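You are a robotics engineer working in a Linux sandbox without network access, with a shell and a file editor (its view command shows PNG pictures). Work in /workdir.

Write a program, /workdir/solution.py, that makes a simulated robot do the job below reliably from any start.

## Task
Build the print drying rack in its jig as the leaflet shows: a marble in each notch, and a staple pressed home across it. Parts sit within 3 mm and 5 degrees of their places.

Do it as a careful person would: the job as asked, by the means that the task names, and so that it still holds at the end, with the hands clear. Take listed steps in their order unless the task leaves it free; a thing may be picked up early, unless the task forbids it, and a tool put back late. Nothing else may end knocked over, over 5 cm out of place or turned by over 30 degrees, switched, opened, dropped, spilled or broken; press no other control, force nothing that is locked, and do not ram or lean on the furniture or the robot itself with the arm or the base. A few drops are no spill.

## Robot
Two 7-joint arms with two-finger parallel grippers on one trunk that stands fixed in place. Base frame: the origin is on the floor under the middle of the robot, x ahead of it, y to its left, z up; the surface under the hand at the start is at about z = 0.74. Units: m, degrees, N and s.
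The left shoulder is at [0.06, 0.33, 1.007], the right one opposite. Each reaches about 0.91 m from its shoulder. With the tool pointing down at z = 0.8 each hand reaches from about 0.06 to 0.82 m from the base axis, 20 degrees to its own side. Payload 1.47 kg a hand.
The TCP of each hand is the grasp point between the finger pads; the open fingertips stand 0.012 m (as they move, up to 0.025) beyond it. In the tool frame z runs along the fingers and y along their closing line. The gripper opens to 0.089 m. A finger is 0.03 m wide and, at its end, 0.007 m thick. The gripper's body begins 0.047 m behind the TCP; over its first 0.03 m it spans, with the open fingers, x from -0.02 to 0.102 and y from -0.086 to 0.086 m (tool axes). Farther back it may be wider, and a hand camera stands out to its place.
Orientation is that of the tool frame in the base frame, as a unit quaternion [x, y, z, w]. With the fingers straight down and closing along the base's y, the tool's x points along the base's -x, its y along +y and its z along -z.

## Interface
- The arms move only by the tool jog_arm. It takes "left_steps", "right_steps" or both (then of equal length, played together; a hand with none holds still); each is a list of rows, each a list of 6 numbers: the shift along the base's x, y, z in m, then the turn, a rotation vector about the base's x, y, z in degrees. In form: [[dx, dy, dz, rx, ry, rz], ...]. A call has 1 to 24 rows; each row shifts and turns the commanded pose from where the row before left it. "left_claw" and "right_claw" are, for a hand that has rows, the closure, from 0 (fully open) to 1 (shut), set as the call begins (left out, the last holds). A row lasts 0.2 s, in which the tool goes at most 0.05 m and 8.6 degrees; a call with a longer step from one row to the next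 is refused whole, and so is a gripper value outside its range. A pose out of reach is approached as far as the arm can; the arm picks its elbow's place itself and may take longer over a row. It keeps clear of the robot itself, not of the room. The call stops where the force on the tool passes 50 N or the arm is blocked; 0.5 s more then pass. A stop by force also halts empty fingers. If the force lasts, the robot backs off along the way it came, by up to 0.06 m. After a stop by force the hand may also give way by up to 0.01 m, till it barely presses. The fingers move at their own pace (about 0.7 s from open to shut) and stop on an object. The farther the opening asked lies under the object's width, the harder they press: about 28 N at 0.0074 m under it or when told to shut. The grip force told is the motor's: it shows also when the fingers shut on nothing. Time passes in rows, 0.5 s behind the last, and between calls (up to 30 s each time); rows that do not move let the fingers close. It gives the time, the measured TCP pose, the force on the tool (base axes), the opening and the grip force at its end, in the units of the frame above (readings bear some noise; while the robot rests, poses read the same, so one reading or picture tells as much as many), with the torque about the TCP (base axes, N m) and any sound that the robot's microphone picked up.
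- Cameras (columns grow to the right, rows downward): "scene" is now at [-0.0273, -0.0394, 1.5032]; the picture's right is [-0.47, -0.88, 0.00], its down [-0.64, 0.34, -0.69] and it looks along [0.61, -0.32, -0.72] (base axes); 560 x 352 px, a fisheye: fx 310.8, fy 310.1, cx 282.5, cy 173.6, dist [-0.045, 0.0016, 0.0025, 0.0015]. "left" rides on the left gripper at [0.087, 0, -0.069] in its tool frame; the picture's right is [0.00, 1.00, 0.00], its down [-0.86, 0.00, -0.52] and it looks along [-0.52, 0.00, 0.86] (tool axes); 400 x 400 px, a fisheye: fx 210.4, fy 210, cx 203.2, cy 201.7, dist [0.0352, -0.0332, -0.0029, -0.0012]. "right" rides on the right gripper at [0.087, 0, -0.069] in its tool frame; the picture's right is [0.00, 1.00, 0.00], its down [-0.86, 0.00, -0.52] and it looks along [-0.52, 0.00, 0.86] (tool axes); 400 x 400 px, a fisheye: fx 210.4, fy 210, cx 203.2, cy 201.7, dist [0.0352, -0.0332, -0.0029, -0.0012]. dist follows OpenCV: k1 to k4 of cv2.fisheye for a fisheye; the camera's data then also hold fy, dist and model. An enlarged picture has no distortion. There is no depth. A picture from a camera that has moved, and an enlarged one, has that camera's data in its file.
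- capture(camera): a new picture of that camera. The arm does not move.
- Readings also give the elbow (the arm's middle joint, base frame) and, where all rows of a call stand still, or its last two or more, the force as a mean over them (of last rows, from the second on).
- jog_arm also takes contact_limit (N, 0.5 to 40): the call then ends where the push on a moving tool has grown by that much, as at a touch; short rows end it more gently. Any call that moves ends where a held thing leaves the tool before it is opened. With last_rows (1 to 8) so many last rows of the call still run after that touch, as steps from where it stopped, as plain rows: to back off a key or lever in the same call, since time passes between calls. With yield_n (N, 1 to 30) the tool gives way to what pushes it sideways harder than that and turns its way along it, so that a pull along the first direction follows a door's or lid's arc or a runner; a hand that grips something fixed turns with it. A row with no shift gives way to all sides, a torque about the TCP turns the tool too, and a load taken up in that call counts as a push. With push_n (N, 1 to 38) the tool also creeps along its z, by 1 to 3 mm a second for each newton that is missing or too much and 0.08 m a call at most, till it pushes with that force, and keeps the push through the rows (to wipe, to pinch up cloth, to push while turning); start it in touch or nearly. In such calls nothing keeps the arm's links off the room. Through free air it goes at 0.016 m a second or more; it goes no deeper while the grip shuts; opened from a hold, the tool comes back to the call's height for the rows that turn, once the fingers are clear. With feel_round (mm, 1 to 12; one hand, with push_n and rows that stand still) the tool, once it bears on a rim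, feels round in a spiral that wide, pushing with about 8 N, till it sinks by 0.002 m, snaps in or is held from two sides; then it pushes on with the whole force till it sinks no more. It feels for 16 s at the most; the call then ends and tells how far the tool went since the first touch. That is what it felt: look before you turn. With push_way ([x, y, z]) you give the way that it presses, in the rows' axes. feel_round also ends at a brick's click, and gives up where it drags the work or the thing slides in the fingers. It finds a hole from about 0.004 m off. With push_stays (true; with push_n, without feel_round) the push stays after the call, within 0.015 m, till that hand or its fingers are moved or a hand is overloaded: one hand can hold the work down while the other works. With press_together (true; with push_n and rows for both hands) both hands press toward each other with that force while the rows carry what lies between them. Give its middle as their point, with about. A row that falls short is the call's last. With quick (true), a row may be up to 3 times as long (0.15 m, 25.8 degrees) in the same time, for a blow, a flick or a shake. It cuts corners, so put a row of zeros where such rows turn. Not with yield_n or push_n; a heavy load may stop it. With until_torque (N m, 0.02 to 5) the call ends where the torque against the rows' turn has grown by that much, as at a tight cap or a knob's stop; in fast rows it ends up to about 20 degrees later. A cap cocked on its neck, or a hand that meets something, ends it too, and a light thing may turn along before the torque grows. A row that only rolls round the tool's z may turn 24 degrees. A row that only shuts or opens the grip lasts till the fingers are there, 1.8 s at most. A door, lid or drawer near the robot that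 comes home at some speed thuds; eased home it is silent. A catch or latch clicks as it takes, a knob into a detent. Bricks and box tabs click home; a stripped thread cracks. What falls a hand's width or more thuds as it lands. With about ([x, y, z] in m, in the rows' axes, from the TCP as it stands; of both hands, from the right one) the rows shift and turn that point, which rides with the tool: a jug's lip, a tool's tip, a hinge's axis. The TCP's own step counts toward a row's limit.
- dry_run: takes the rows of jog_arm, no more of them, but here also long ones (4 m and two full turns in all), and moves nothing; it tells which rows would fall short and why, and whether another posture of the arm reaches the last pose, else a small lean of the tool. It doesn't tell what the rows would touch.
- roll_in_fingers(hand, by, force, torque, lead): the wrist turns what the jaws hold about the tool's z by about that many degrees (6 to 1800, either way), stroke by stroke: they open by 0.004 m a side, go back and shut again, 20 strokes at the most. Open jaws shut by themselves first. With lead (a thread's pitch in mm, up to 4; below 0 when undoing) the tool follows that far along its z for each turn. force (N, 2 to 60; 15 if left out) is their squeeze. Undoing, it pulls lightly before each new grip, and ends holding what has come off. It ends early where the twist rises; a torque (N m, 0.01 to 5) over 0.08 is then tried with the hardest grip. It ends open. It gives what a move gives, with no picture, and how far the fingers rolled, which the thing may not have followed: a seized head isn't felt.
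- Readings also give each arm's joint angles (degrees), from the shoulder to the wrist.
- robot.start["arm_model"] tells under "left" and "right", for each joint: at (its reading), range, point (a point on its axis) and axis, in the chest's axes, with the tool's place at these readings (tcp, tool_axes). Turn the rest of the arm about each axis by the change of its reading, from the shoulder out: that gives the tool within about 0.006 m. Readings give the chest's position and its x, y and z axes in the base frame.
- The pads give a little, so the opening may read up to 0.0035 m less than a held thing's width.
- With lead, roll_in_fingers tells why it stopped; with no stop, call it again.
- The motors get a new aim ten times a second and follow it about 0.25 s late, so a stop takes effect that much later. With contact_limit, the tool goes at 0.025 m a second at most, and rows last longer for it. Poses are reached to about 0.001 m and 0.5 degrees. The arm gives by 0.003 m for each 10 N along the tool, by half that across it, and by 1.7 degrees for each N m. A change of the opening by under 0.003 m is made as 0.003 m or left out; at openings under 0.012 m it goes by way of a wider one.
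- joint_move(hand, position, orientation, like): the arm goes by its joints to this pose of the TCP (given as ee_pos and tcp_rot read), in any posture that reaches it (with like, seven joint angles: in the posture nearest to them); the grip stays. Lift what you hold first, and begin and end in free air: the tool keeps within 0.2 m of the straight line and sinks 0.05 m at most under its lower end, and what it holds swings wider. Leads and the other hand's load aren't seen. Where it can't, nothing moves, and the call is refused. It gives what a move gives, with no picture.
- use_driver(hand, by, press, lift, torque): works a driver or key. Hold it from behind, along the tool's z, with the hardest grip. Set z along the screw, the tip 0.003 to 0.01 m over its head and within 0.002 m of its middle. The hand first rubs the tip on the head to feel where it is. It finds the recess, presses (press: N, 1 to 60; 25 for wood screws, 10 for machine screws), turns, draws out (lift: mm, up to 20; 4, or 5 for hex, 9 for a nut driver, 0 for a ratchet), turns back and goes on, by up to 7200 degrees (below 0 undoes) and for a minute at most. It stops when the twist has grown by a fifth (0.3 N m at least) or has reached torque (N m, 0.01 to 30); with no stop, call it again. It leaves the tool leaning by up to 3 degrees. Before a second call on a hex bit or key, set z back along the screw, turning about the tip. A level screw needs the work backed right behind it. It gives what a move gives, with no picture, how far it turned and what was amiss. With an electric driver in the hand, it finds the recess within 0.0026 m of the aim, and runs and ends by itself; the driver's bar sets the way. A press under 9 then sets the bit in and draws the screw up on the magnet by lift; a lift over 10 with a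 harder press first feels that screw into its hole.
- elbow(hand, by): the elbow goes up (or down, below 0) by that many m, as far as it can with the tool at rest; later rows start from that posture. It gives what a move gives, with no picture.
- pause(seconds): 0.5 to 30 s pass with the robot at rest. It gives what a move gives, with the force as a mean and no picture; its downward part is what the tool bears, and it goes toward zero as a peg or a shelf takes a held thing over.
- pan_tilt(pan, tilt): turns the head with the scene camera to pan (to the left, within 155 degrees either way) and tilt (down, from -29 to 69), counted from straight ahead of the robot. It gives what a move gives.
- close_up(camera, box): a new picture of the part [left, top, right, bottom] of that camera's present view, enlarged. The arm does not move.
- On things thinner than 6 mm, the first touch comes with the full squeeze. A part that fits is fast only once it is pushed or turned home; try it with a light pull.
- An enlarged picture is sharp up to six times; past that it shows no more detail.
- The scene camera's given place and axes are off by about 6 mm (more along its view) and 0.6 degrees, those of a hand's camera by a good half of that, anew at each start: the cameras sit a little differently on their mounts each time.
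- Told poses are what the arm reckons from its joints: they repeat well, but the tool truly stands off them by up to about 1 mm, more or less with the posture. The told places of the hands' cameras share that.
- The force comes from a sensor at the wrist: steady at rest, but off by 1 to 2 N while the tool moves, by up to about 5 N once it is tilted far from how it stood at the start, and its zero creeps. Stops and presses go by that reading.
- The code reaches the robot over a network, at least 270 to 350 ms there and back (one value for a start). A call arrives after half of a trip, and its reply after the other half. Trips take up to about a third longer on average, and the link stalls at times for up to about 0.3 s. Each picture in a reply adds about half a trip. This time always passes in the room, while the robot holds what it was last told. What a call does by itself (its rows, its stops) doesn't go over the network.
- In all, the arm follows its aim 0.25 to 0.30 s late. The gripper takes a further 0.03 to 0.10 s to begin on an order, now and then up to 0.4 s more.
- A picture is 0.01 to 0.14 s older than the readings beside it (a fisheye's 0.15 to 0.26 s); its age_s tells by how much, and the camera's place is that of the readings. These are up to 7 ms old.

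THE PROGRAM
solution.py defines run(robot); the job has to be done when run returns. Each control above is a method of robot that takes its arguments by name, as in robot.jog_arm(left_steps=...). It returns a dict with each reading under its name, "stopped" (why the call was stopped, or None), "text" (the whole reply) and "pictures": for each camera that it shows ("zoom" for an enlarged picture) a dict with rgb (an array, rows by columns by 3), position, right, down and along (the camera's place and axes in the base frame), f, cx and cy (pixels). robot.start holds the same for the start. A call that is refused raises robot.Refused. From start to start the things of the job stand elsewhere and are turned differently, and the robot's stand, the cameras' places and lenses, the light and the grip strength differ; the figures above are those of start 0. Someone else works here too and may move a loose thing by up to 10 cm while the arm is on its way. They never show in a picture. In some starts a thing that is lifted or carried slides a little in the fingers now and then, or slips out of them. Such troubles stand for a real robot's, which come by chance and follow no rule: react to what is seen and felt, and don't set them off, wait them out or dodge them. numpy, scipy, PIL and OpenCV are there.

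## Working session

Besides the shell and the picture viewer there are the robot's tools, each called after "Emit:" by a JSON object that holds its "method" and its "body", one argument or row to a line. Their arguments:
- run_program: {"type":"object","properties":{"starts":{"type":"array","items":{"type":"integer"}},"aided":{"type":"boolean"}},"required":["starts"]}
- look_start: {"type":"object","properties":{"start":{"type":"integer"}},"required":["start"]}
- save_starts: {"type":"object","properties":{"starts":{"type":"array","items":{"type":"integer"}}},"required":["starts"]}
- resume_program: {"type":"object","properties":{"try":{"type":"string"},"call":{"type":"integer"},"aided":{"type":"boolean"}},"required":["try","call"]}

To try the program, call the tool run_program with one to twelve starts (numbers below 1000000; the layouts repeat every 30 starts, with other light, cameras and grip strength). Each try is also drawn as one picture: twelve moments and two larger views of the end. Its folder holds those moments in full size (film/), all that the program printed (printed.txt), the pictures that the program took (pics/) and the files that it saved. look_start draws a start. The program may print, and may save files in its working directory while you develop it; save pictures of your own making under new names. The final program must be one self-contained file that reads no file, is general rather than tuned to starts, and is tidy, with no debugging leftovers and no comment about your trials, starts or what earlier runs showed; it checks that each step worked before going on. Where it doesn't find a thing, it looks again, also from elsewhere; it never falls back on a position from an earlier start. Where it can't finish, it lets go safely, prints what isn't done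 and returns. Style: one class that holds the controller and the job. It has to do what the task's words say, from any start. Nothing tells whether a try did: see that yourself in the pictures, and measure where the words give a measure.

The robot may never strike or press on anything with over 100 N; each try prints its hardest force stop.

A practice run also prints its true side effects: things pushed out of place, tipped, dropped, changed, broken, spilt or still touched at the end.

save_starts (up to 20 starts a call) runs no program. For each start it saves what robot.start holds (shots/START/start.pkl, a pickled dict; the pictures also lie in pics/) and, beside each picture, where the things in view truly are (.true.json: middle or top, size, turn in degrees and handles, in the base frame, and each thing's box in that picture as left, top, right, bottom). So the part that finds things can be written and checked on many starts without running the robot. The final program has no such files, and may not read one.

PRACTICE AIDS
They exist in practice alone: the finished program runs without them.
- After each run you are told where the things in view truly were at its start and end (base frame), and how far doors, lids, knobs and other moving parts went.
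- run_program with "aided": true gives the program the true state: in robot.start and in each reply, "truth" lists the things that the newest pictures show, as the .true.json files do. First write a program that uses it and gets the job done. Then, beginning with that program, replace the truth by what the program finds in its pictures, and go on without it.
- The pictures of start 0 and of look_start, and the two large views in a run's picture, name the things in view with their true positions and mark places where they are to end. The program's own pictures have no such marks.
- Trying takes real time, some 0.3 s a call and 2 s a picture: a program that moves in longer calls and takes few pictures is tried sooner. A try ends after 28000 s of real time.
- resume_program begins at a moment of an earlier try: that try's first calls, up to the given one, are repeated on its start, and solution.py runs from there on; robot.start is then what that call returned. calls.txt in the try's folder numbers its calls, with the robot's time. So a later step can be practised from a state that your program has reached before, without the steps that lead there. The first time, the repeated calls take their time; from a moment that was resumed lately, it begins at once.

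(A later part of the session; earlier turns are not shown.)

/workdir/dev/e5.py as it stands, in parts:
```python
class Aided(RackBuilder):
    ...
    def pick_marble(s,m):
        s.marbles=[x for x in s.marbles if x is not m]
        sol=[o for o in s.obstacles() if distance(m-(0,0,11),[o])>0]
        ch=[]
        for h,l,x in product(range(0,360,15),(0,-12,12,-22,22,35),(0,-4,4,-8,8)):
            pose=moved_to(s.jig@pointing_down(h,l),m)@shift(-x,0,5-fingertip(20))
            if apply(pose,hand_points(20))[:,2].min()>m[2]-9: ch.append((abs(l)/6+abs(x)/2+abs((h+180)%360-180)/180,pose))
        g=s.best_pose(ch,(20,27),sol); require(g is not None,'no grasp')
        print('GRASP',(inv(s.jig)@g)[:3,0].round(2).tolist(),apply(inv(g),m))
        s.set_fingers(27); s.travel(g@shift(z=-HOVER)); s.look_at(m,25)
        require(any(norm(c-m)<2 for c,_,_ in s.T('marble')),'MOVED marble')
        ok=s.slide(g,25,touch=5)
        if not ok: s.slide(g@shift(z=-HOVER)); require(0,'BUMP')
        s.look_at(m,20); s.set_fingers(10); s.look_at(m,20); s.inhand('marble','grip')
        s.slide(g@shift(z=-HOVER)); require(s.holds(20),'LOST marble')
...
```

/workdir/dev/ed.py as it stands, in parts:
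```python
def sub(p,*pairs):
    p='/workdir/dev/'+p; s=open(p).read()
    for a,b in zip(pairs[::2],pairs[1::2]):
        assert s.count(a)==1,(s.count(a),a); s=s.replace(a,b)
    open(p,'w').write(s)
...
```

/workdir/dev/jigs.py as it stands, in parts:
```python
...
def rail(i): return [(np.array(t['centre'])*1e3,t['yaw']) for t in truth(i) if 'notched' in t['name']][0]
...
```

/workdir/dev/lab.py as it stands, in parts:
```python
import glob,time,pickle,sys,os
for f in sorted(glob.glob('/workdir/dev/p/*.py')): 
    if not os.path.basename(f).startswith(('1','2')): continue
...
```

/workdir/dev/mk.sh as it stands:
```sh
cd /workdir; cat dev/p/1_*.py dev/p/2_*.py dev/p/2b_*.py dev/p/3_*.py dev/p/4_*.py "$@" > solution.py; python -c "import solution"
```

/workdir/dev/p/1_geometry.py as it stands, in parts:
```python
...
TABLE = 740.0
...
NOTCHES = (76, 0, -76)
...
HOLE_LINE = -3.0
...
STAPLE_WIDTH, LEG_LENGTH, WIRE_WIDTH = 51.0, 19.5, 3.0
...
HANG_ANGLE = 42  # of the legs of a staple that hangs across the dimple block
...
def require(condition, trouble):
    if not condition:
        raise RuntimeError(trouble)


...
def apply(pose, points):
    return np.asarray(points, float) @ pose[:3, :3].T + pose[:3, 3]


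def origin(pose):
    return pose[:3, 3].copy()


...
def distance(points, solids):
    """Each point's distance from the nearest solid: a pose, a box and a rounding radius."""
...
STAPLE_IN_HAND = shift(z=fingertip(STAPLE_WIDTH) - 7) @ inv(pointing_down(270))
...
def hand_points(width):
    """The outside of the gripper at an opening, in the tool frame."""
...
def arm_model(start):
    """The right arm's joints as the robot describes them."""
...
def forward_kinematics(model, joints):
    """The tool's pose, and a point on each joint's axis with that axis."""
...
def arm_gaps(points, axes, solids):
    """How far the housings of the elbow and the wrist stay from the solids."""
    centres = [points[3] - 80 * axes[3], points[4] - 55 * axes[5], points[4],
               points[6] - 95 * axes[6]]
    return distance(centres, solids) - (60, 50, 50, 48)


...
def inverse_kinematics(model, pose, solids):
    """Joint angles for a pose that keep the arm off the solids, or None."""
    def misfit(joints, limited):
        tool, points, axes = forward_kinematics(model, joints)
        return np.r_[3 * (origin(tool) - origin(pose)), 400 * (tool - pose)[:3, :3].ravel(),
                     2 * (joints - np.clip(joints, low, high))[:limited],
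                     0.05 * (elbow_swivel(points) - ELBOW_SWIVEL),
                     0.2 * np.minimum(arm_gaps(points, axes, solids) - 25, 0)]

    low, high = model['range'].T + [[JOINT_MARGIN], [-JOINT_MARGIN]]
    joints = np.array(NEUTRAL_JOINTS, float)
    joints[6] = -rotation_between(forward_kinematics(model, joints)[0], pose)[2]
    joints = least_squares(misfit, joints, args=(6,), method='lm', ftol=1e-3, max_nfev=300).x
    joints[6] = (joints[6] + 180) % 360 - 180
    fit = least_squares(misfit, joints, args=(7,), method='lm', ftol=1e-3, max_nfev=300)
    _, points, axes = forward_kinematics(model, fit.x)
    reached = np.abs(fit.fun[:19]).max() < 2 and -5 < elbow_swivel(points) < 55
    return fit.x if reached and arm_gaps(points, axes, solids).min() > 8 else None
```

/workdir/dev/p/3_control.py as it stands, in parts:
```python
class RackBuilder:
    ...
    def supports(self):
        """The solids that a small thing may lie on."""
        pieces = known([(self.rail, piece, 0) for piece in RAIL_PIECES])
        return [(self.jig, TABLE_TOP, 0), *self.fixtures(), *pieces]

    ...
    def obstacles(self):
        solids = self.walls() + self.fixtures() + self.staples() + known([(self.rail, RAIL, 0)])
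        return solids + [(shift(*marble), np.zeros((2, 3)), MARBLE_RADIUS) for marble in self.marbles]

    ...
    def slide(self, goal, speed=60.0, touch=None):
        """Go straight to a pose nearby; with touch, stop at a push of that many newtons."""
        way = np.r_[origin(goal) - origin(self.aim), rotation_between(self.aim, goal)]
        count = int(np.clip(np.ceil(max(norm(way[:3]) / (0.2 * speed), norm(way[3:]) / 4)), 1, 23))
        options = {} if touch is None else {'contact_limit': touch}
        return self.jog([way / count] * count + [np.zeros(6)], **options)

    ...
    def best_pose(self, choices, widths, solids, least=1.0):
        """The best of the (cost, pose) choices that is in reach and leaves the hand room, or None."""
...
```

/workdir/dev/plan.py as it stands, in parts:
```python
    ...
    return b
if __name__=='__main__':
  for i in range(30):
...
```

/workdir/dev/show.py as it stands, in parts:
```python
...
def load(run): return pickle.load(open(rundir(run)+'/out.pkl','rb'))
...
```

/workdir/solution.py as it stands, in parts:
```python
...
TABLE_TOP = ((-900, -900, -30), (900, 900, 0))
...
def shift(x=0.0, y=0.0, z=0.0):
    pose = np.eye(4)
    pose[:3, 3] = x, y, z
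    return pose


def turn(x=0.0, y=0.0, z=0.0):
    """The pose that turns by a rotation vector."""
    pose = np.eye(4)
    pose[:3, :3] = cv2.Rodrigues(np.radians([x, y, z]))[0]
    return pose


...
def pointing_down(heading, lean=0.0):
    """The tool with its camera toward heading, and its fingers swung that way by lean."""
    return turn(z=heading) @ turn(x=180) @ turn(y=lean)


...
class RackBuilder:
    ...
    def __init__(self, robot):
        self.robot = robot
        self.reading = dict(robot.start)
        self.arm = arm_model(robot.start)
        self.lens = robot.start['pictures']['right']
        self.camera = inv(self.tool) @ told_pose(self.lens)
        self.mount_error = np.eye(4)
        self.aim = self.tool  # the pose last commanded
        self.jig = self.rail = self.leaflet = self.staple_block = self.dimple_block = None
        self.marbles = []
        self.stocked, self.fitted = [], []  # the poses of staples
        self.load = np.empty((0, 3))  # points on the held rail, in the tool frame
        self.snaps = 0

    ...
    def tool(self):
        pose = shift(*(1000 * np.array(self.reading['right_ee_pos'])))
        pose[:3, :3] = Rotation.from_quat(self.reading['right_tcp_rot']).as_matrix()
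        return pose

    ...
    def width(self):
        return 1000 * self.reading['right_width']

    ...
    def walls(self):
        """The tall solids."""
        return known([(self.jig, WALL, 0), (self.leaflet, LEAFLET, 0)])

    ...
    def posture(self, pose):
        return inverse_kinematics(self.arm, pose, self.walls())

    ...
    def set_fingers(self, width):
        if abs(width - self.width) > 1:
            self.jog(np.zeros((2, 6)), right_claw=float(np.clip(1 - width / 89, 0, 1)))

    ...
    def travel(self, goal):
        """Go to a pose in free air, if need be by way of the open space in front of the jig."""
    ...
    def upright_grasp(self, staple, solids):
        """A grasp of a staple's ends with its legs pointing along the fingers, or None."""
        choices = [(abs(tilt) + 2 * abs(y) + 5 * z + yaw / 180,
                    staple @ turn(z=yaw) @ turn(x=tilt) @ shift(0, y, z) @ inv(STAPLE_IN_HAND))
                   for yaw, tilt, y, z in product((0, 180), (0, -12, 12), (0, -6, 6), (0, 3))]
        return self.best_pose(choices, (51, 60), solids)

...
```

```bash
cd /workdir/dev; cat stub.py; echo ------; cat t35.py | head -50; echo -----; cat e10.py; ls ../shots | head -40 | tr '\n' ' '; cat ../runs/035_start235/pics/302_zoom.json | head -c 700; echo; cat ed.py
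```

```text
def wire_shapes(view, jig, known):
    return []
------
from lab import *
R={}; H=[]
for d in sorted(glob.glob('../runs/02[24]_*')+glob.glob('../runs/03[12]_*')):
    r='%d/%s'%(int(d[8:11]),d.split('start')[1]); L=load(r)
    for i,e in enumerate(L):
        F=[f for f in e.get('fits',[]) if f[0]=='find_marble']
        if F:
            f=max(F,key=lambda f:f[3]); v=view_of(e); T=things(e,'marble'); p=origin(F[0][2])
            if 'survey' in e['name'] and apply(inv(e['vars']['jig']),p)[0]<-272: continue
            ok=any(norm(seen_on(v,origin(f[2]),facing(v,t[0]))-t[0])<6 for t in T)
            pl=facing(v,p); b=blue_spots(v,pl,(32,32)); isb=bool((norm(b-seen_on(v,origin(f[2]),pl),axis=1)<5).any())
            R.setdefault((ok,isb),[]).append((round(float(f[3]),2),r,i))
        if 'hang_staple>see_staple' in e['name'] and e.get('fits'):
            bar=e['fits'][0][2]; V=[view_of(L[i-1]),view_of(e)]; t=min(things(e,'staple'),key=lambda t:norm(t[0]-origin(bar)))
            sd=np.sign(apply(inv(bar),t[0])[1]); p,m=fit_outline(V,WIRE_OUTLINE,bar@turn(x=sd*72),(12,1,1,30,3,3),24)
            p2,m2=fit_outline(V,WIRE_OUTLINE,bar@turn(x=sd*72),(12,2.5,2.5,30,3,3),24)
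            print(r,t[2],round(np.degrees(np.arccos(p[2,2]))),round(m,2),apply(p,(0,0,-9))-t[0],'|',round(np.degrees(np.arccos(p2[2,2]))),round(m2,2),apply(p2,(0,0,-9))-t[0])
for k in sorted(R):
    a=sorted(R[k]); print(k,len(a),a[:5] if k[0] else a[::-1][:5])
-----


class Aided(RackBuilder):
    dropped=(); md=0
    def see_staple(s,guess,*a):
        st=super().see_staple(guess,*a); T=s.robot.things('staple')
        if T:
            x=min(T,key=lambda t:norm(t[0]-origin(guess)))
            print('SEEN true',apply(inv(s.jig),x[0]),x[1:],'est',None if st is None else (apply(st,(0,0,-9))-x[0],np.degrees(np.arccos(st[2,2])).round()))
        return st
    def release_marble(s,point,heading):
        s.md+=1
        if s.md not in (1,4): return super().release_marble(point,heading)
        rng=np.random.default_rng(int(abs(s.tool[0,3])*100)); f=np.clip(rng.uniform(-0.5,1),0,1)
        p=(1-f)*origin(s.tool)+f*(point+(0,0,45)); s.travel(moved_to(s.tool if f<0.5 else s.jig@pointing_down(heading),p)); s.set_fingers(30); s.set_fingers(10); print('DROP marble',f)
        require(0,'m')
    def insert_staple(s,holes,held):
        if len(s.fitted) in s.dropped: return super().insert_staple(holes,held)
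        s.dropped+=(len(s.fitted),); rng=np.random.default_rng(int(abs(s.tool[0,3])*100)); f=np.clip(rng.uniform(-1,1.1),0,1)
        p=(1-f)*origin(s.tool)+f*origin(holes@shift(z=LEG_LENGTH+20)@inv(held)); lean=rng.choice([8,15,-8])
        s.travel(moved_to(s.jig,p+rng.uniform(-8,8,3)*(1,1,0)+(0,0,8))@pointing_down(270+rng.uniform(-35,35),lean)@turn(x=rng.uniform(-10,10))); s.set_fingers(62); s.set_fingers(35); print('DROP',f,lean)
        require(0,'dropped')
SETBACKS = 5
0 1 10 100 101 102 103 104 105 106 107 11 12 128 13 14 15 158 16 17 18 19 2 20 21 22 23 24 25 26 27 28 29 3 4 5 6 68 7 8 {"position": [0.5364, -0.494, 0.9051], "right": [0.0042, -1.0, 0.0018], "down": [-0.8569, -0.0027, 0.5155], "along": [-0.5155, -0.0037, -0.8569], "f": 494.0, "cx": 210.8, "cy": 296.6, "age_s": 0.164}
def sub(p,*pairs):
    p='/workdir/dev/'+p; s=open(p).read()
    for a,b in zip(pairs[::2],pairs[1::2]):
        assert s.count(a)==1,(s.count(a),a); s=s.replace(a,b)
    open(p,'w').write(s)
def fn(p,name,new):
    """replace a def by name"""
    import re
    p='/workdir/dev/'+p; s=open(p).read()
    m=re.search(r'^( *)def %s\(.*?\n(?=\n+ {0,%d}\S|\n*\Z)'%(name,4 if '\n    def %s('%name in '\n'+s else 0),s,re.S|re.M); assert m,name
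    open(p,'w').write(s[:m.start()]+new.strip('\n')+'\n'+s[m.end():])
```

```bash
cd /workdir/dev; cat > e11.py <<'E'


class Aided(RackBuilder):
    def way_is_clear(s, goal):
        ok = super().way_is_clear(goal)
        if not ok:
            start, solids = np.array(s.reading['right_joint angles']), s.obstacles()
            body, G = np.vstack([hand_points(round(s.width)), s.load]), []
            for joints in np.linspace(start, goal, 10):
                tool, points, axes = forward_kinematics(s.arm, joints); placed = apply(tool, body)
                G.append((distance(placed, solids).min(), placed[:, 2].min() - TABLE - 15, arm_gaps(points, axes, solids).min()))
            print('  BLOCKED', start, goal, origin(tool), tool[:3, 2], '\n', np.array(G).T)
        return ok
E
bash mk.sh dev/e11.py dev/rec.py
```

```text
(no output)
```

Emit:
{"method": "run_program", "body": {
  "starts": [235],
  "aided": true
}}

```text
start 235: the program ran to its end; ended at 477 s after 200 calls; force stops 0; side effects: none; picture: runs/036_start235/film.png
truly, at the start (base frame, m): notched rail middle [0.385, -0.319, 0.753], turned 90.0 degrees; blue marble middle [0.609, -0.312, 0.75], turned -150.0 degrees; blue marble middle [0.623, -0.467, 0.75], turned -80.0 degrees; blue marble middle [0.61, -0.396, 0.75], turned 156.0 degrees; wire staple middle [0.45, -0.105, 0.757], turned -90.0 degrees; wire staple middle [0.495, -0.105, 0.757], turned -90.0 degrees; wire staple middle [0.54, -0.105, 0.757], turned -90.0 degrees; blue bundle middle [0.515, 0.005, 0.748], turned 0.0 degrees; white sample box right side middle [0.515, 0.087, 0.741], turned to 0.0 degrees (shut 90.0, open 0.0); white sample box right front ear middle [0.428, 0.087, 0.741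], turned to -0.0 degrees (shut 90.0, open 0.0); white sample box right back ear middle [0.603, 0.087, 0.741], turned to 0.0 degrees (shut 90.0, open 0.0); white sample box right lid wing middle [0.689, 0.099, 0.741], turned to 0.0 degrees (shut 90.0, open 0.0); white sample box middle [0.515, 0.24, 0.741], turned -90.0 degrees; white sample box front wall middle [0.427, 0.24, 0.741], turned to -0.0 degrees (shut 90.0, open 0.0); white sample box wall top middle [0.397, 0.24, 0.741], turned to -0.0 degrees (shut 90.0, open 0.0); white sample box back wall middle [0.603, 0.24, 0.741], turned to -0.0 degrees (shut 90.0, open 0.0)
truly, at the end (base frame, m): notched rail middle [0.535, -0.305, 0.762], turned -90.0 degrees; blue marble middle [0.533, -0.227, 0.763], turned -59.0 degrees; blue marble middle [0.533, -0.379, 0.763], turned -80.0 degrees; blue marble middle [0.533, -0.302, 0.763], turned -114.0 degrees; wire staple middle [0.532, -0.381, 0.768], turned -89.0 degrees; wire staple middle [0.532, -0.305, 0.768], turned -90.0 degrees; wire staple middle [0.532, -0.229, 0.768], turned -90.0 degrees; drying rack leaflet middle [0.799, -0.309, 0.873], turned -78.0 degrees; white sample box inner wall middle [0.368, 0.24, 0.741], turned to -0.0 degrees (shut 90.0, open 0.0); white sample box wall top middle [0.397, 0.24, 0.741], turned to -0.0 degrees (shut 90.0, open 0.0); white sample box front wall middle [0.427, 0.24, 0.741], turned to -0.0 degrees (shut 90.0, open 0.0); white sample box left front ear middle [0.428, 0.393, 0.741], turned to -0.0 degrees (shut 90.0, open 0.0); blue bundle middle [0.515, 0.005, 0.748], turned 0.0 degrees; white sample box middle [0.515, 0.24, 0.741], turned -90.0 degrees; white sample box left side middle [0.515, 0.393, 0.741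], turned to 0.0 degrees (shut 90.0, open 0.0); white sample box right front ear middle [0.428, 0.087, 0.741], turned to -0.0 degrees (shut 90.0, open 0.0)
truly, parts that move: white sample box right side turns from 90 (shut) to 0 (open) degrees: 0 at the start, 0 to 0 on the way, 0 at the end; white sample box right front ear turns from 90 (shut) to 0 (open) degrees: -0 at the start, -0 to -0 on the way, -0 at the end; white sample box right back ear turns from 90 (shut) to 0 (open) degrees: 0 at the start, 0 to 0 on the way, 0 at the end; white sample box right lid wing turns from 90 (shut) to 0 (open) degrees: 0 at the start, 0 to 0 on the way, 0 at the end; white sample box front wall turns from 90 (shut) to 0 (open) degrees: -0 at the start, -0 to -0 on the way, -0 at the end; white sample box wall top turns from 90 (shut) to 0 (open) degrees: -0 at the start, -0 to -0 on the way, -0 at the end; white sample box back wall turns from 90 (shut) to 0 (open) degrees: -0 at the start, -0 to -0 on the way, -0 at the end; white sample box inner wall turns from 90 (shut) to 0 (open) degrees: -0 at the start, -0 to -0 on the way, -0 at the end
200;476.9
```

```bash
cd /workdir/dev; bash mk.sh; cmp ../solution.py solution_033.py && echo clean
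cat > sim.py <<'E'
import pickle,glob,sys,numpy as np
for f in sorted(glob.glob('/workdir/dev/p/*.py')): exec(compile(open(f).read(),f,'exec'))
np.set_printoptions(precision=1,suppress=True,linewidth=200)
class Stub:
    class Refused(Exception): pass
    def __init__(s,n): s.start=pickle.load(open(f'/workdir/shots/{n}/start.pkl','rb')); s.moves=[]
    def state(s,pose,j):
        return {'right_ee_pos':origin(pose)/1e3,'right_tcp_rot':Rotation.from_matrix(pose[:3,:3]).as_quat(),'right_joint angles':j,'stopped':None,'text':''}
    def joint_move(s,hand,position,orientation,like):
        p=shift(*(1e3*np.array(position))); p[:3,:3]=Rotation.from_quat(orientation).as_matrix(); s.moves.append('J'); return s.state(p,like)
    def jog_arm(s,right_steps,right_claw=None,**k):
        j=s.b.posture(s.b.aim); s.moves.append('s' if j is not None else '?')
        r=s.state(s.b.aim,s.b.reading['right_joint angles'] if j is None else j)
        if right_claw is not None: r['right_width']=.089*(1-right_claw)
        return r
def builder(n,v,cls=None):
    r=Stub(n); b=r.b=(cls or RackBuilder)(r)
    for k in ('jig','rail','leaflet','staple_block','dimple_block'): setattr(b,k,v[k] if np.ndim(v[k]) else None)
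    return b
def put(b,pose):
    b.reading.update(b.robot.state(pose,b.posture(pose))); b.aim=pose
E
cat > t36.py <<'E'
from sim import *
exec(open('e11.py').read())
v=pickle.load(open('../runs/036_start235/out.pkl','rb'))[-1]['vars']
print(origin(inv(v['jig'])@v['dimple_block']),origin(inv(v['jig'])@v['staple_block']))
b=builder(25,v,Aided)
rest=b.dimple_block@shift(0,-25,16)
for t in (30,36,42,46,50,54,57,-30,-42,-50,-57):
    put(b,b.rail@shift(-76-83,-3,58)@pointing_down(0)); b.robot.moves=[]
    st=rest@turn(x=t); b.stocked=[st]
    g=b.upright_grasp(st,b.walls()+[(b.jig,TABLE_TOP,0)])
    if g is None: print(t,'no grasp'); continue
    b.set_fingers(60)
    try: b.travel(g@shift(z=-40)); print(t,apply(st,(0,0,-9)),'ok',b.robot.moves,np.array(b.reading['right_joint angles']))
    except RuntimeError as e: print(t,e,b.robot.moves,b.posture(g@shift(z=-40)))
E
python t36.py 2>&1 | tail -60
```

```text
clean
Traceback (most recent call last):
  File "/workdir/dev/t36.py", line 1, in <module>
    from sim import *
  File "/workdir/dev/sim.py", line 2, in <module>
    for f in sorted(glob.glob('/workdir/dev/p/*.py')): exec(compile(open(f).read(),f,'exec'))
                                                            ~~~~~~~^^^^^^^^^^^^^^^^^^^^^^^^^
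  File "/workdir/dev/p/4_job.py", line 1
    def first_views(self):
IndentationError: unexpected indent
```

```bash
cd /workdir/dev; sed -i "2s/.*/exec(compile(''.join(open(f).read() for f in sorted(glob.glob('\/workdir\/dev\/p\/*.py'))),'all','exec'))/" sim.py; python t36.py 2>&1 | tail -60
```

```text
 [ 56.1 115.5 153.7 164.3 146.  102.4  44.3  -2.8 -19.1  14.6]
 [228.2 254.6 216.7 176.1 142.2 121.1  97.6  79.6  65.   56.3]]
  BLOCKED [-106.8  -26.7  124.7  119.1   29.7   48.    90.2] [  52.    22.2  -82.1  160.7  133.8   54.9 -146.7] [ 427.1 -494.2  794. ] [ 0.8  0.  -0.6] 
 [[ 46.4  98.4 135.4 145.2 126.7  84.   28.6   1.    5.6  18.1]
 [ 58.6 117.1 154.6 164.5 145.9 102.1  44.1  -2.8 -19.1  14.6]
 [229.4 253.7 215.8 175.3 141.7 121.   97.4  79.5  64.9  56.3]]
  BLOCKED [-102.5  -23.1   72.3  162.2  126.7   50.  -138.2] [  52.    22.2  -82.1  160.7  133.8   54.9 -146.7] [ 427.1 -494.2  794. ] [ 0.8  0.  -0.6] 
 [[ 25.4  39.3  51.8  62.8  60.2  30.1   7.7  -5.5  -6.5  18.1]
 [ 55.6  87.2  97.6  87.4  61.7  28.6  -1.9 -19.6 -15.8  14.6]
 [ 56.3  61.7  66.3  71.   75.6  78.6  77.8  72.5  64.   56.3]]
54 the arm has no clear way ['s', 'J'] [  52.    22.2  -82.1  160.7  133.8   54.9 -146.7]
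  BLOCKED [-107.2  -26.9  125.2  119.2   29.9   47.7   90.1] [  46.7   22.3  -78.4  161.8  135.8   59.8 -150.2] [ 425.2 -494.2  791.8] [ 0.8  0.  -0.5] 
 [[ 44.3  94.1 130.  140.6 125.1  84.1  33.   -0.6   4.2  16.7]
 [ 56.1 112.9 149.1 159.8 144.3 101.4  44.9   1.6 -17.7  12.9]
 [228.2 254.2 216.6 176.3 142.2 119.1  96.5  79.7  65.6  56.3]]
  BLOCKED [-106.8  -26.7  124.7  119.1   29.7   48.    90.2] [  46.7   22.3  -78.4  161.8  135.8   59.8 -150.2] [ 425.2 -494.2  791.8] [ 0.8  0.  -0.5] 
 [[ 46.4  95.8 130.9 140.9 125.   83.9  32.9  -0.6   4.1  16.7]
 [ 58.6 114.5 150.  160.  144.2 101.2  44.7   1.6 -17.6  12.9]
 [229.4 253.3 215.7 175.5 141.8 119.   96.4  79.6  65.5  56.3]]
  BLOCKED [-105.1  -23.    73.4  163.6  129.2   54.3 -141.6] [  46.7   22.3  -78.4  161.8  135.8   59.8 -150.2] [ 425.2 -494.2  791.8] [ 0.8  0.  -0.5] 
 [[ 25.4  38.6  50.5  60.9  68.5  37.   14.5  -4.7  -6.7  16.7]
 [ 56.1  89.7  99.7  90.   69.5  38.1   6.7 -13.4 -13.3  12.9]
 [ 56.3  61.9  67.1  72.4  77.5  80.9  80.5  75.1  65.8  56.3]]
57 the arm has no clear way ['s', 'J'] [  46.7   22.3  -78.4  161.8  135.8   59.8 -150.2]
  BLOCKED [-107.2  -26.9  125.2  119.2   29.9   47.7   90.1] [-167.4  -39.6  144.2   97.    11.2   78.6  152.6] [ 496.2 -494.   804.6] [-0.5 -0.  -0.9] 
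 [[ 44.3  32.6  28.7  24.5  19.6  13.9   7.8  11.8   8.9  24.4]
 [ 56.1  51.   44.8  39.1  34.   29.8  26.6  24.5  23.7  24.1]
 [228.2 212.6 199.  187.7 179.  173.2 158.6 120.6  81.1  40.6]]
  BLOCKED [-106.8  -26.7  124.7  119.1   29.7   48.    90.2] [-167.4  -39.6  144.2   97.    11.2   78.6  152.6] [ 496.2 -494.   804.6] [-0.5 -0.  -0.9] 
 [[ 46.4  34.9  30.8  26.3  21.2  15.2   8.9  12.5   9.2  24.4]
 [ 58.6  53.3  46.9  41.   35.7  31.2  27.7  25.3  24.   24.1]
 [229.4 213.7 200.1 188.6 179.8 173.8 158.7 120.7  81.2  40.6]]
-30 [ 463.9 -494.1  748.8] ok ['s', 'J', 'J'] [-167.4  -39.6  144.2   97.    11.2   78.6  152.6]
  BLOCKED [-107.2  -26.9  125.2  119.2   29.9   47.7   90.1] [-169.   -52.9  142.    79.8   12.8   95.5  151.2] [ 501.1 -494.   801.8] [-0.7 -0.  -0.7] 
 [[ 44.3  34.2  31.6  27.7  23.   16.1   6.8  10.3   6.6  22.5]
 [ 56.1  51.5  45.2  38.9  33.   27.9  23.9  21.4  20.5  21.3]
 [228.2 206.7 186.6 168.4 152.6 139.7 130.4 125.2  87.8  43. ]]
  BLOCKED [-106.8  -26.7  124.7  119.1   29.7   48.    90.2] [-169.   -52.9  142.    79.8   12.8   95.5  151.2] [ 501.1 -494.   801.8] [-0.7 -0.  -0.7] 
 [[ 46.4  36.5  33.9  29.7  24.8  17.5   7.9  11.1   7.   22.5]
 [ 58.6  53.9  47.5  41.   34.8  29.5  25.2  22.3  20.9  21.3]
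 [229.4 207.9 187.7 169.4 153.4 140.4 131.  125.5  87.9  43. ]]
-42 [ 462.4 -494.1  749.9] ok ['s', 'J', 'J'] [-169.   -52.9  142.    79.8   12.8   95.5  151.2]
  BLOCKED [-107.2  -26.9  125.2  119.2   29.9   47.7   90.1] [-169.   -66.1  134.5   64.4   18.6  108.9  147.4] [ 507.  -494.   796.8] [-0.8 -0.  -0.6] 
 [[ 44.3  38.3  35.4  32.2  27.7  22.4  14.3  10.4   4.8  19.9]
 [ 56.1  53.8  48.9  43.1  36.9  30.9  25.5  21.1  18.2  16.9]
 [228.2 202.2 177.5 154.6 134.1 116.5 102.6  93.   88.3  49.2]]
  BLOCKED [-106.8  -26.7  124.7  119.1   29.7   48.    90.2] [-169.   -66.1  134.5   64.4   18.6  108.9  147.4] [ 507.  -494.   796.8] [-0.8 -0.  -0.6] 
 [[ 46.4  40.7  37.8  34.4  29.7  24.   15.5  11.3   5.2  19.9]
 [ 58.6  56.3  51.3  45.4  39.   32.6  26.9  22.1  18.7  16.9]
 [229.4 203.4 178.7 155.8 135.  117.3 103.2  93.3  88.4  49.2]]
-50 [ 461.5 -494.1  750.8] ok ['s', 'J', 'J'] [-169.   -66.1  134.5   64.4   18.6  108.9  147.4]
  BLOCKED [-107.2  -26.9  125.2  119.2   29.9   47.7   90.1] [-169.   -57.4  140.    74.4   14.4  100.2  150.1] [ 503.4 -494.   800. ] [-0.7 -0.  -0.7] 
 [[ 44.3  35.3  32.6  28.8  24.3  18.5   8.5   9.9   5.7  21.5]
 [ 56.1  52.1  46.1  39.8  33.7  28.2  23.8  20.8  19.3  19.7]
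 [228.2 205.1 183.2 163.1 145.4 130.8 119.7 112.8  90.1  44.9]]
  BLOCKED [-106.8  -26.7  124.7  119.1   29.7   48.    90.2] [-169.   -57.4  140.    74.4   14.4  100.2  150.1] [ 503.4 -494.   800. ] [-0.7 -0.  -0.7] 
 [[ 46.4  37.7  34.9  30.9  26.1  20.    9.7  10.7   6.1  21.5]
 [ 58.6  54.5  48.4  41.9  35.6  29.8  25.1  21.7  19.8  19.7]
 [229.4 206.3 184.3 164.2 146.3 131.5 120.2 113.1  90.3  44.9]]
-57 [ 460.9 -494.1  751.7] ok ['s', 'J', 'J'] [-169.   -57.4  140.    74.4   14.4  100.2  150.1]
```

```bash
cd /workdir/dev; nproc; cat > t37.py <<'E'
from sim import *
from multiprocessing import Pool
# all joint_move targets of earlier logged runs: which shoulder branches were used?
J=[];V={}
for d in sorted(glob.glob('../runs/0[23]*')):
    try: C=pickle.load(open(d+'/calls.pkl','rb'))
    except Exception: continue
    J+=[(c['args']['like'],d,c['who']) for c in C if c['name']=='joint_move' and c['args'].get('hand')=='right' and 'like' in c['args']]
A=np.array([j[0] for j in J]); print(len(A)); print(A.min(0),A.max(0)); print(np.percentile(A,[0.5,99.5],axis=0))
for j in J:
    if j[0][0]>-20 or j[0][1]>0: print(np.array(j[0]),j[1][8:],j[2][:70])
b=Stub(25); print(np.array(b.start['arm_model']['right']['range']).T)
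m=arm_model(b.start); j=np.array([52.,22.2,-82.1,160.7,133.8,54.9,-146.7]); k=j.copy(); k[:3]=j[0]-180,-j[1],j[2]+180
print(forward_kinematics(m,j)[0]-forward_kinematics(m,k)[0])
E
python t37.py | tail -32; cat vars.py | head -20
```

```text
2
2272
[-165.6  -63.4   32.5   23.   -22.6    8.5 -169. ] [  3.7 -12.  164.9 171.2  91.8 110.5 169. ]
[[-160.9  -56.5   37.7   60.8    5.7   27.2 -169. ]
 [ -18.1  -18.3  156.7  160.5   50.6  101.1  169. ]]
[-16.4 -28.1  49.3 159.5  31.9  46.2 104.7] 020_start42 seat_rail>take_rail>travel>swing
[-19.7 -26.6  53.4 158.3  31.9  42.9  96. ] 024_start78 place_marble>take_marble>travel>swing
[ -18.1  -12.    34.6  132.1   10.2   67.9 -169. ] 032_start43 place_marble>survey>overviews>travel>swing
[ -18.1  -12.    34.6  132.1   10.2   67.9 -169. ] 032_start43 place_marble>survey>overviews>travel>swing
[ -18.1  -12.    34.6  132.1   10.2   67.9 -169. ] 032_start43 place_marble>survey>overviews>travel>swing
[ -18.1  -12.    34.6  132.1   10.2   67.9 -169. ] 032_start43 place_marble>survey>overviews>travel>swing
[ -18.1  -12.    34.6  132.1   10.2   67.9 -169. ] 032_start43 place_marble>survey>overviews>travel>swing
[ -18.1  -12.    34.6  132.1   10.2   67.9 -169. ] 032_start43 place_marble>survey>overviews>travel>swing
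[ -18.1  -12.    34.6  132.1   10.2   67.9 -169. ] 032_start43 place_marble>survey>overviews>travel>swing
[-15.3 -28.4  48.5 160.   31.7  45.8 105.4] 032_start72 seat_rail>take_rail>travel>swing
[ -18.6  -19.6   48.4  154.2   22.4   41.3 -169. ] 032_start72 fit_staple>retrieve_staple>hang_staple>see_staple>see_staple>travel>sw
[  3.7 -33.5  40.9 171.2   7.8  31.  -54.5] 032_start72 fit_staple>retrieve_staple>hang_staple>lay_down_staple>travel>swing
[ -4.  -35.   37.1 165.7  28.3  47.1   7.9] 032_start72 fit_staple>retrieve_staple>find_stray_staple>see_staple>see_staple>tra
[  -5.1  -23.9   32.5  160.    18.9   42.1 -169. ] 032_start72 fit_staple>retrieve_staple>find_stray_staple>see_staple>see_staple>tra
[  -4.2  -24.4   34.2  163.    21.4   39.5 -169. ] 032_start72 fit_staple>retrieve_staple>lift_fallen_staple>travel>swing
[ -18.7  -19.6   48.5  154.2   22.4   41.3 -169. ] 032_start72 fit_staple>retrieve_staple>hang_staple>see_staple>see_staple>travel>sw
[ -18.7  -19.6   48.5  154.2   22.4   41.3 -169. ] 032_start72 fit_staple>retrieve_staple>hang_staple>see_staple>see_staple>travel>sw
[  -2.5  -34.8   38.8  170.5   33.7   33.6 -162.6] 032_start72 fit_staple>travel>swing
[ -18.6  -19.6   48.4  154.2   22.4   41.3 -169. ] 032_start72 fit_staple>retrieve_staple>hang_staple>see_staple>see_staple>travel>sw
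[ -19.4  -19.2   49.2  154.1   22.4   41.2 -169. ] 032_start72 fit_staple>insert_staple>insert_staple>travel>swing
[[-175. -116. -175.   -3. -175.  -95. -175.]
 [ 175.  118.  175.  181.  175.  178.  175.]]
[[ 0. -0. -0. -0.]
 [ 0. -0. -0.  0.]
 [-0.  0. -0. -0.]
 [ 0.  0.  0.  0.]]

VARS={'mount_error': [[0.9999941362542305, -0.00335744316996611, -0.0006745609800480123, -1.2768370909142104], [0.0033562831165661927, 0.9999928995288078, -0.001713550585525091, -0.08595765064590274], [0.0006803093390569786, 0.001711276520071661, 0.9999983043544999, -0.009058580658873617], [0.0, 0.0, 0.0, 1.0]], 'jig': [[-0.00198652660552115, 0.999998026854076, 0.0, 585.6547901466556], [-0.999998026854076, -0.0019865266055211495, 0.0, -254.89371449117434], [0.0, 0.0, 1.0, 740.8540167402881], [0.0, 0.0, 0.0, 1.0]], 'rail': [[-0.000898308542241193, 0.9999844038651021, 0.005512265262055192, 585.3990110021676], [-0.9999951485646382, -0.0008818500160886394, -0.002987505269729357, -255.3736096954448], [-0.002982597684984134, -0.005514922221160364, 0.9999803446788064, 774.9462963024794], [0.0, 0.0, 0.0, 1.0]], 'leaflet': [[0.12863062285765428, 0.875612571753383, 0.46557146288263707, 723.1954187346631], [-0.9916925747746889, 0.11357409882011033, 0.06038841953510548, -306.0116205457401], [0.0, -0.4694715627858908, 0.882947592858927, 740.8540167402881], [0.0, 0.0, 0.0, 1.0]], 'staple_block': [[-0.0010688426498204789, 0.9999994287875317, 0.0, 545.0982338381936], [-0.9999994287875318, -0.0010688426498204786, 0.0, -55.90476522161457], [0.0, 0.0, 0.9999999999999999, 740.8540167402881], [0.0, 0.0, 0.0, 1.0]], 'dimple_block': [[-0.0015560023202810058, 0.9999987894276569, 0.0, 544.7258380549348], [-0.9999987894276569, -0.0015560023202810054, 0.0, -444.0345073814126], [0.0, 0.0, 1.0, 740.8540167402881], [0.0,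 0.0, 0.0, 1.0]], 'marbles': [[583.7826050885577, -250.967672655174, 762.9681336861386], [583.6204506055406, -326.991628817275, 762.7419011083286]], 'camera': [[0.001979099625236417, -0.8557291431182409, -0.5174202516164154, 87.50028739942513], [0.9999980306926124, 0.0017699301902584068, 0.0008977516462504807, -0.01260057479879606], [0.00014756547740807938, -0.5174210093968381, 0.8557309607926938, -68.80028739942509], [0.0, 0.0, 0.0, 1.0]]}
SEED=1
DROPS=3
```

```bash
cd /workdir/dev; python - <<'E'
from ed import *
sub('p/1_geometry.py',"""    joints[6] = (joints[6] + 180) % 360 - 180
""","""    if joints[1] > 0:  # of the shoulder's two mirrored postures, always take the same
        joints[:3] = joints[0] + 180, -joints[1], joints[2] + 180
    joints = (joints + 180) % 360 - 180
""")
E
cat > t38.py <<'E'
from sim import *
import sim, collections, time
from multiprocessing import Pool
try: V=pickle.load(open('V.pkl','rb'))
except Exception:
    V={}
    for d in sorted(glob.glob('../runs/0[123]*')):
        try: v=pickle.load(open(d+'/out.pkl','rb'))[-1]['vars']
        except Exception: continue
        if np.ndim(v.get('dimple_block'))==2 and np.ndim(v['staple_block'])==2:
            v['rail']=v['jig']@shift(z=35); V[int(d.split('start')[1].split('_')[0])%30]=v
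    pickle.dump(V,open('V.pkl','wb'))
def hang(a):
    n,t=a; b=builder(n,V[n]); rest=b.dimple_block@shift(0,-25,16)
    if b.upright_grasp(rest@turn(x=np.sign(t)*HANG_ANGLE),b.walls()+b.supports()) is None: return n,t,'side unused'
    notch=NOTCHES[(n+t)%3]
    put(b,b.rail@shift(notch-83,-3,58)@pointing_down(0)); st=rest@turn(x=t); b.stocked=[st]
    g=b.upright_grasp(st,b.walls()+[(b.jig,TABLE_TOP,0)])
    if g is None: return n,t,'no grasp'
    try:
        b.set_fingers(60); b.travel(g@shift(z=-40)); b.stocked=[]; b.set_fingers(51); b.slide(shift(z=45)@g)
        held=inv(g)@st; above=shift(z=LEG_LENGTH+20)@inv(held); holes=b.rail@shift(notch,HOLE_LINE)
        h=b.best_pose([(0,holes@above),(1,holes@turn(z=180)@above)],(51,),b.walls(),6); require(h is not None,'no hover'); b.travel(h)
    except RuntimeError as e: return n,t,str(e)
    return n,t,'ok' if '?' not in b.robot.moves else 'ok?'
if __name__=='__main__':
    print(len(V))
    R=Pool(2).map(hang,[(n,t) for n in V for t in (30,42,50,56,-30,-42,-50,-56)])
    C=collections.defaultdict(list)
    for n,t,r in R: C[r].append((n,t))
    for k in C: print(k,len(C[k]),C[k] if k!='ok' else '')
E
time python t38.py
```

```text
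30
side unused 44 [(1, 30), (1, 42), (1, 50), (1, 56), (2, -30), (2, -42), (2, -50), (2, -56), (24, -30), (24, -42), (24, -50), (24, -56), (10, 30), (10, 42), (10, 50), (10, 56), (19, 30), (19, 42), (19, 50), (19, 56), (12, 30), (12, 42), (12, 50), (12, 56), (4, 30), (4, 42), (4, 50), (4, 56), (17, 30), (17, 42), (17, 50), (17, 56), (22, 30), (22, 42), (22, 50), (22, 56), (23, 30), (23, 42), (23, 50), (23, 56), (27, 30), (27, 42), (27, 50), (27, 56)]
ok 158 
the arm has no clear way 18 [(8, 42), (8, 50), (8, 56), (11, -42), (13, -50), (16, -50), (16, -56), (20, 42), (20, 50), (20, 56), (0, -56), (3, -56), (5, -42), (9, -56), (15, 42), (25, 42), (26, -42), (28, -56)]
no grasp 15 [(8, -50), (8, -56), (7, 50), (7, 56), (7, -50), (7, -56), (20, -50), (20, -56), (14, -50), (14, -56), (15, -50), (15, -56), (21, -56), (29, -50), (29, -56)]
ok? 5 [(14, 42), (14, 50), (14, 56), (29, 50), (29, 56)]
real	2m4.864s
user	3m48.608s
sys	0m3.103s
```

```bash
cd /workdir/dev; cat > t39.py <<'E'
from t38 import *
import t38
class A(RackBuilder):
    def swing(s,pose):
        j=s.posture(pose); st=np.array(s.reading['right_joint angles']); ok=super().swing(pose)
        G=[]
        if not ok and j is not None:
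            solids=s.obstacles(); body=hand_points(round(s.width))
            for q in np.linspace(st,j,7):
                tool,points,axes=forward_kinematics(s.arm,q); p=apply(tool,body)
                G.append(round(min(distance(p,solids).min(),p[:,2].min()-TABLE-15,arm_gaps(points,axes,solids).min())))
        print('  ',ok,origin(pose).round(),None if j is None else j.round(),G); return ok
t38.builder=lambda n,v: builder(n,v,A)
for a in [(25,42),(8,42),(11,-42),(5,-42),(26,-42),(13,-50)]: print(a); print(hang(a))
E
python t39.py
```

```text
(25, 42)
   False [ 429. -494.  800.] None []
   False [ 429. -494.  800.] None []
   True [ 429. -494.  835.] [ -97.  -23.   72.  157.  112.   37. -121.] []
   False [ 429. -494.  800.] None []
(25, 42, 'the arm has no clear way')
(8, 42)
   False [ 538. -444.  802.] None []
   False [ 538. -444.  802.] None []
   False [ 538. -444.  835.] None []
   True [ 555. -225.  836.] [-108.  -25.  118.  150.  -20.  -25.   42.] []
   False [ 538. -444.  802.] None []
   False [ 538. -444.  835.] None []
(8, 42, 'the arm has no clear way')
(11, -42)
   False [ 503. -393.  802.] [-163.  -47.  149.   85.   13.   95.  162.] [44, 24, 14, 4, -5, 1, 22]
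   False [ 503. -393.  802.] [-163.  -47.  149.   85.   13.   95.  162.] [44, 24, 14, 4, -5, 1, 22]
   True [ 503. -393.  835.] [-162.  -44.  148.   84.   12.   99.  162.] []
   True [ 503. -393.  802.] [-163.  -47.  149.   85.   13.   95.  162.] []
   False [ 526. -129.  831.] [-123.  -21.  144.  118.   17.   46. -169.] [27, 19, -1, 7, 10, 20, 32]
   False [ 526. -129.  831.] [-123.  -21.  144.  118.   17.   46. -169.] [27, 33, 9, 15, 15, 22, 32]
   False [ 526. -129.  835.] [-122.  -21.  143.  118.   17.   46. -169.] [27, 34, 11, 17, 18, 26, 36]
   True [ 455. -175.  836.] [-76. -33.  95. 134.  44.  52. 169.] []
   False [ 526. -129.  831.] [-123.  -21.  144.  118.   17.   46. -169.] [53, 25, 12, 16, 8, 16, 32]
   False [ 526. -129.  835.] [-122.  -21.  143.  118.   17.   46. -169.] [53, 25, 13, 17, 11, 20, 36]
(11, -42, 'the arm has no clear way')
(5, -42)
   False [ 502. -394.  802.] [-163.  -47.  149.   85.   13.   95.  162.] [44, 24, 14, 4, -5, 1, 22]
   False [ 502. -394.  802.] [-163.  -47.  149.   85.   13.   95.  162.] [44, 24, 14, 4, -5, 1, 22]
   True [ 502. -394.  835.] [-162.  -44.  148.   84.   12.   98.  162.] []
   True [ 502. -394.  802.] [-163.  -47.  149.   85.   13.   95.  162.] []
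   False [ 526. -129.  831.] [-122.  -21.  144.  118.   17.   46. -169.] [27, 19, -1, 7, 10, 20, 32]
   False [ 526. -129.  831.] [-122.  -21.  144.  118.   17.   46. -169.] [27, 33, 9, 15, 15, 22, 32]
   False [ 526. -129.  835.] [-122.  -21.  143.  118.   17.   46. -169.] [27, 34, 11, 17, 18, 26, 37]
   True [ 455. -175.  836.] [-76. -34.  95. 134.  44.  52. 169.] []
   False [ 526. -129.  831.] [-122.  -21.  144.  118.   17.   46. -169.] [53, 25, 12, 16, 8, 16, 32]
   False [ 526. -129.  835.] [-122.  -21.  143.  118.   17.   46. -169.] [53, 25, 13, 17, 11, 20, 37]
(5, -42, 'the arm has no clear way')
(26, -42)
   False [ 552. -394.  802.] [-167.  -58.  149.   65.   16.  104.  162.] [44, 25, 15, 5, -4, 2, 22]
   False [ 552. -394.  802.] [-167.  -58.  149.   65.   16.  104.  162.] [44, 25, 15, 5, -4, 2, 22]
   True [ 552. -394.  835.] [-167.  -56.  148.   64.   15.  108.  162.] []
   True [ 552. -394.  802.] [-167.  -58.  149.   65.   16.  104.  162.] []
   False [ 576. -129.  831.] [-136.  -27.  155.  107.   15.   49. -169.] [25, 19, -2, 6, 9, 19, 32]
   False [ 576. -129.  831.] [-136.  -27.  155.  107.   15.   49. -169.] [25, 33, 9, 14, 14, 21, 32]
   False [ 576. -129.  835.] [-136.  -27.  154.  107.   15.   50. -169.] [25, 34, 11, 17, 17, 25, 37]
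   True [ 505. -176.  836.] [-92. -34. 106. 124.  42.  53. 169.] []
   False [ 576. -129.  831.] [-136.  -27.  155.  107.   15.   49. -169.] [53, 26, 14, 16, 11, 18, 32]
   False [ 576. -129.  835.] [-136.  -27.  154.  107.   15.   50. -169.] [53, 26, 15, 17, 14, 22, 37]
(26, -42, 'the arm has no clear way')
(13, -50)
   False [ 507. -394.  797.] [-167.  -56.  151.   72.   13.  106.  162.] [44, 24, 13, 2, -7, -4, 17]
   False [ 507. -394.  797.] [-167.  -56.  151.   72.   13.  106.  162.] [44, 24, 13, 2, -7, -4, 17]
   False [ 507. -394.  835.] [-167.  -53.  150.   71.   12.  110.  162.] [44, 28, 22, 15, 11, 27, 25]
   False [ 455. -174.  836.] [-129.  -57.  125.   82.   39.  115.  169.] [44, 21, 10, 6, 10, 36, 56]
   True [ 455. -174.  836.] [-78. -22.  99. 135.  31.  45.  89.] []
   False [ 507. -394.  797.] [-167.  -56.  151.   72.   13.  106.  162.] [42, 46, 40, 28, 14, 6, 17]
   True [ 507. -394.  835.] [-167.  -53.  150.   71.   12.  110.  162.] []
   True [ 507. -394.  797.] [-167.  -56.  151.   72.   13.  106.  162.] []
   False [ 526. -129.  831.] [-122.  -22.  143.  118.   18.   46. -169.] [25, 15, -6, 3, 7, 18, 32]
   False [ 526. -129.  831.] [-122.  -22.  143.  118.   18.   46. -169.] [25, 30, 5, 12, 12, 21, 32]
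   False [ 526. -129.  835.] [-121.  -21.  142.  118.   18.   46. -169.] [25, 31, 7, 14, 16, 25, 37]
   True [ 455. -174.  836.] [-76. -34.  95. 134.  45.  53. 169.] []
   False [ 526. -129.  831.] [-122.  -22.  143.  118.   18.   46. -169.] [53, 25, 12, 16, 8, 16, 32]
   False [ 526. -129.  835.] [-121.  -21.  142.  118.   18.   46. -169.] [53, 25, 13, 17, 11, 20, 37]
(13, -50, 'the arm has no clear way')
```

```bash
cd /workdir/dev; cat > t40.py <<'E'
from t38 import *
import sim
SE=[(-90,-30,80,120,30,60,0),(-90,-30,80,140,0,-30,0),(-90,-30,80,140,110,40,0),(-90,-30,80,140,-60,-30,0),(-150,-45,140,90,15,90,0),(-40,-25,55,150,30,45,0),(-90,-30,80,140,-60,30,0)]
def one(k):
    rng=np.random.default_rng(k); n=list(V)[k%30]; b=builder(n,V[n])
    if k%2: p=b.dimple_block@shift(0,-25,16)@turn(x=rng.choice([-1,1])*rng.uniform(25,55))@turn(z=rng.choice([0,180]))@inv(STAPLE_IN_HAND)@shift(z=-rng.uniform(0,60))
    else: p=b.jig@shift(rng.uniform(-220,220),rng.uniform(-180,40),rng.uniform(25,100))@pointing_down(rng.uniform(0,360),rng.uniform(-45,45))
    out=[]
    for s in SE:
        sim.NEUTRAL_JOINTS=s; t=time.time(); j=b.posture(p); out.append((j is not None,time.time()-t))
    return out
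R=np.array(Pool(2).map(one,range(500))); ok=R[...,0]>0
print('any',ok.any(1).sum(),'each',ok.sum(0),'extra over first',(ok&~ok[:,:1]).sum(0),'t ok',R[...,1][ok].mean()*1e3,'t fail',R[...,1][~ok].mean()*1e3)
from itertools import combinations
print(sorted([(int(ok[:,(0,)+c].any(1).sum()),c) for c in combinations(range(1,len(SE)),2)])[-4:])
E
time python t40.py
```

```text
any 451 each [404 321 442 285 359 342 327] extra over first [ 0  1 46  2 17  4  0] t ok 62.33219081355679 t fail 44.747038682301834
[(450, (2, 5)), (450, (2, 6)), (451, (1, 2)), (451, (2, 3))]
real	1m41.192s
user	3m16.694s
sys	0m0.304s
```

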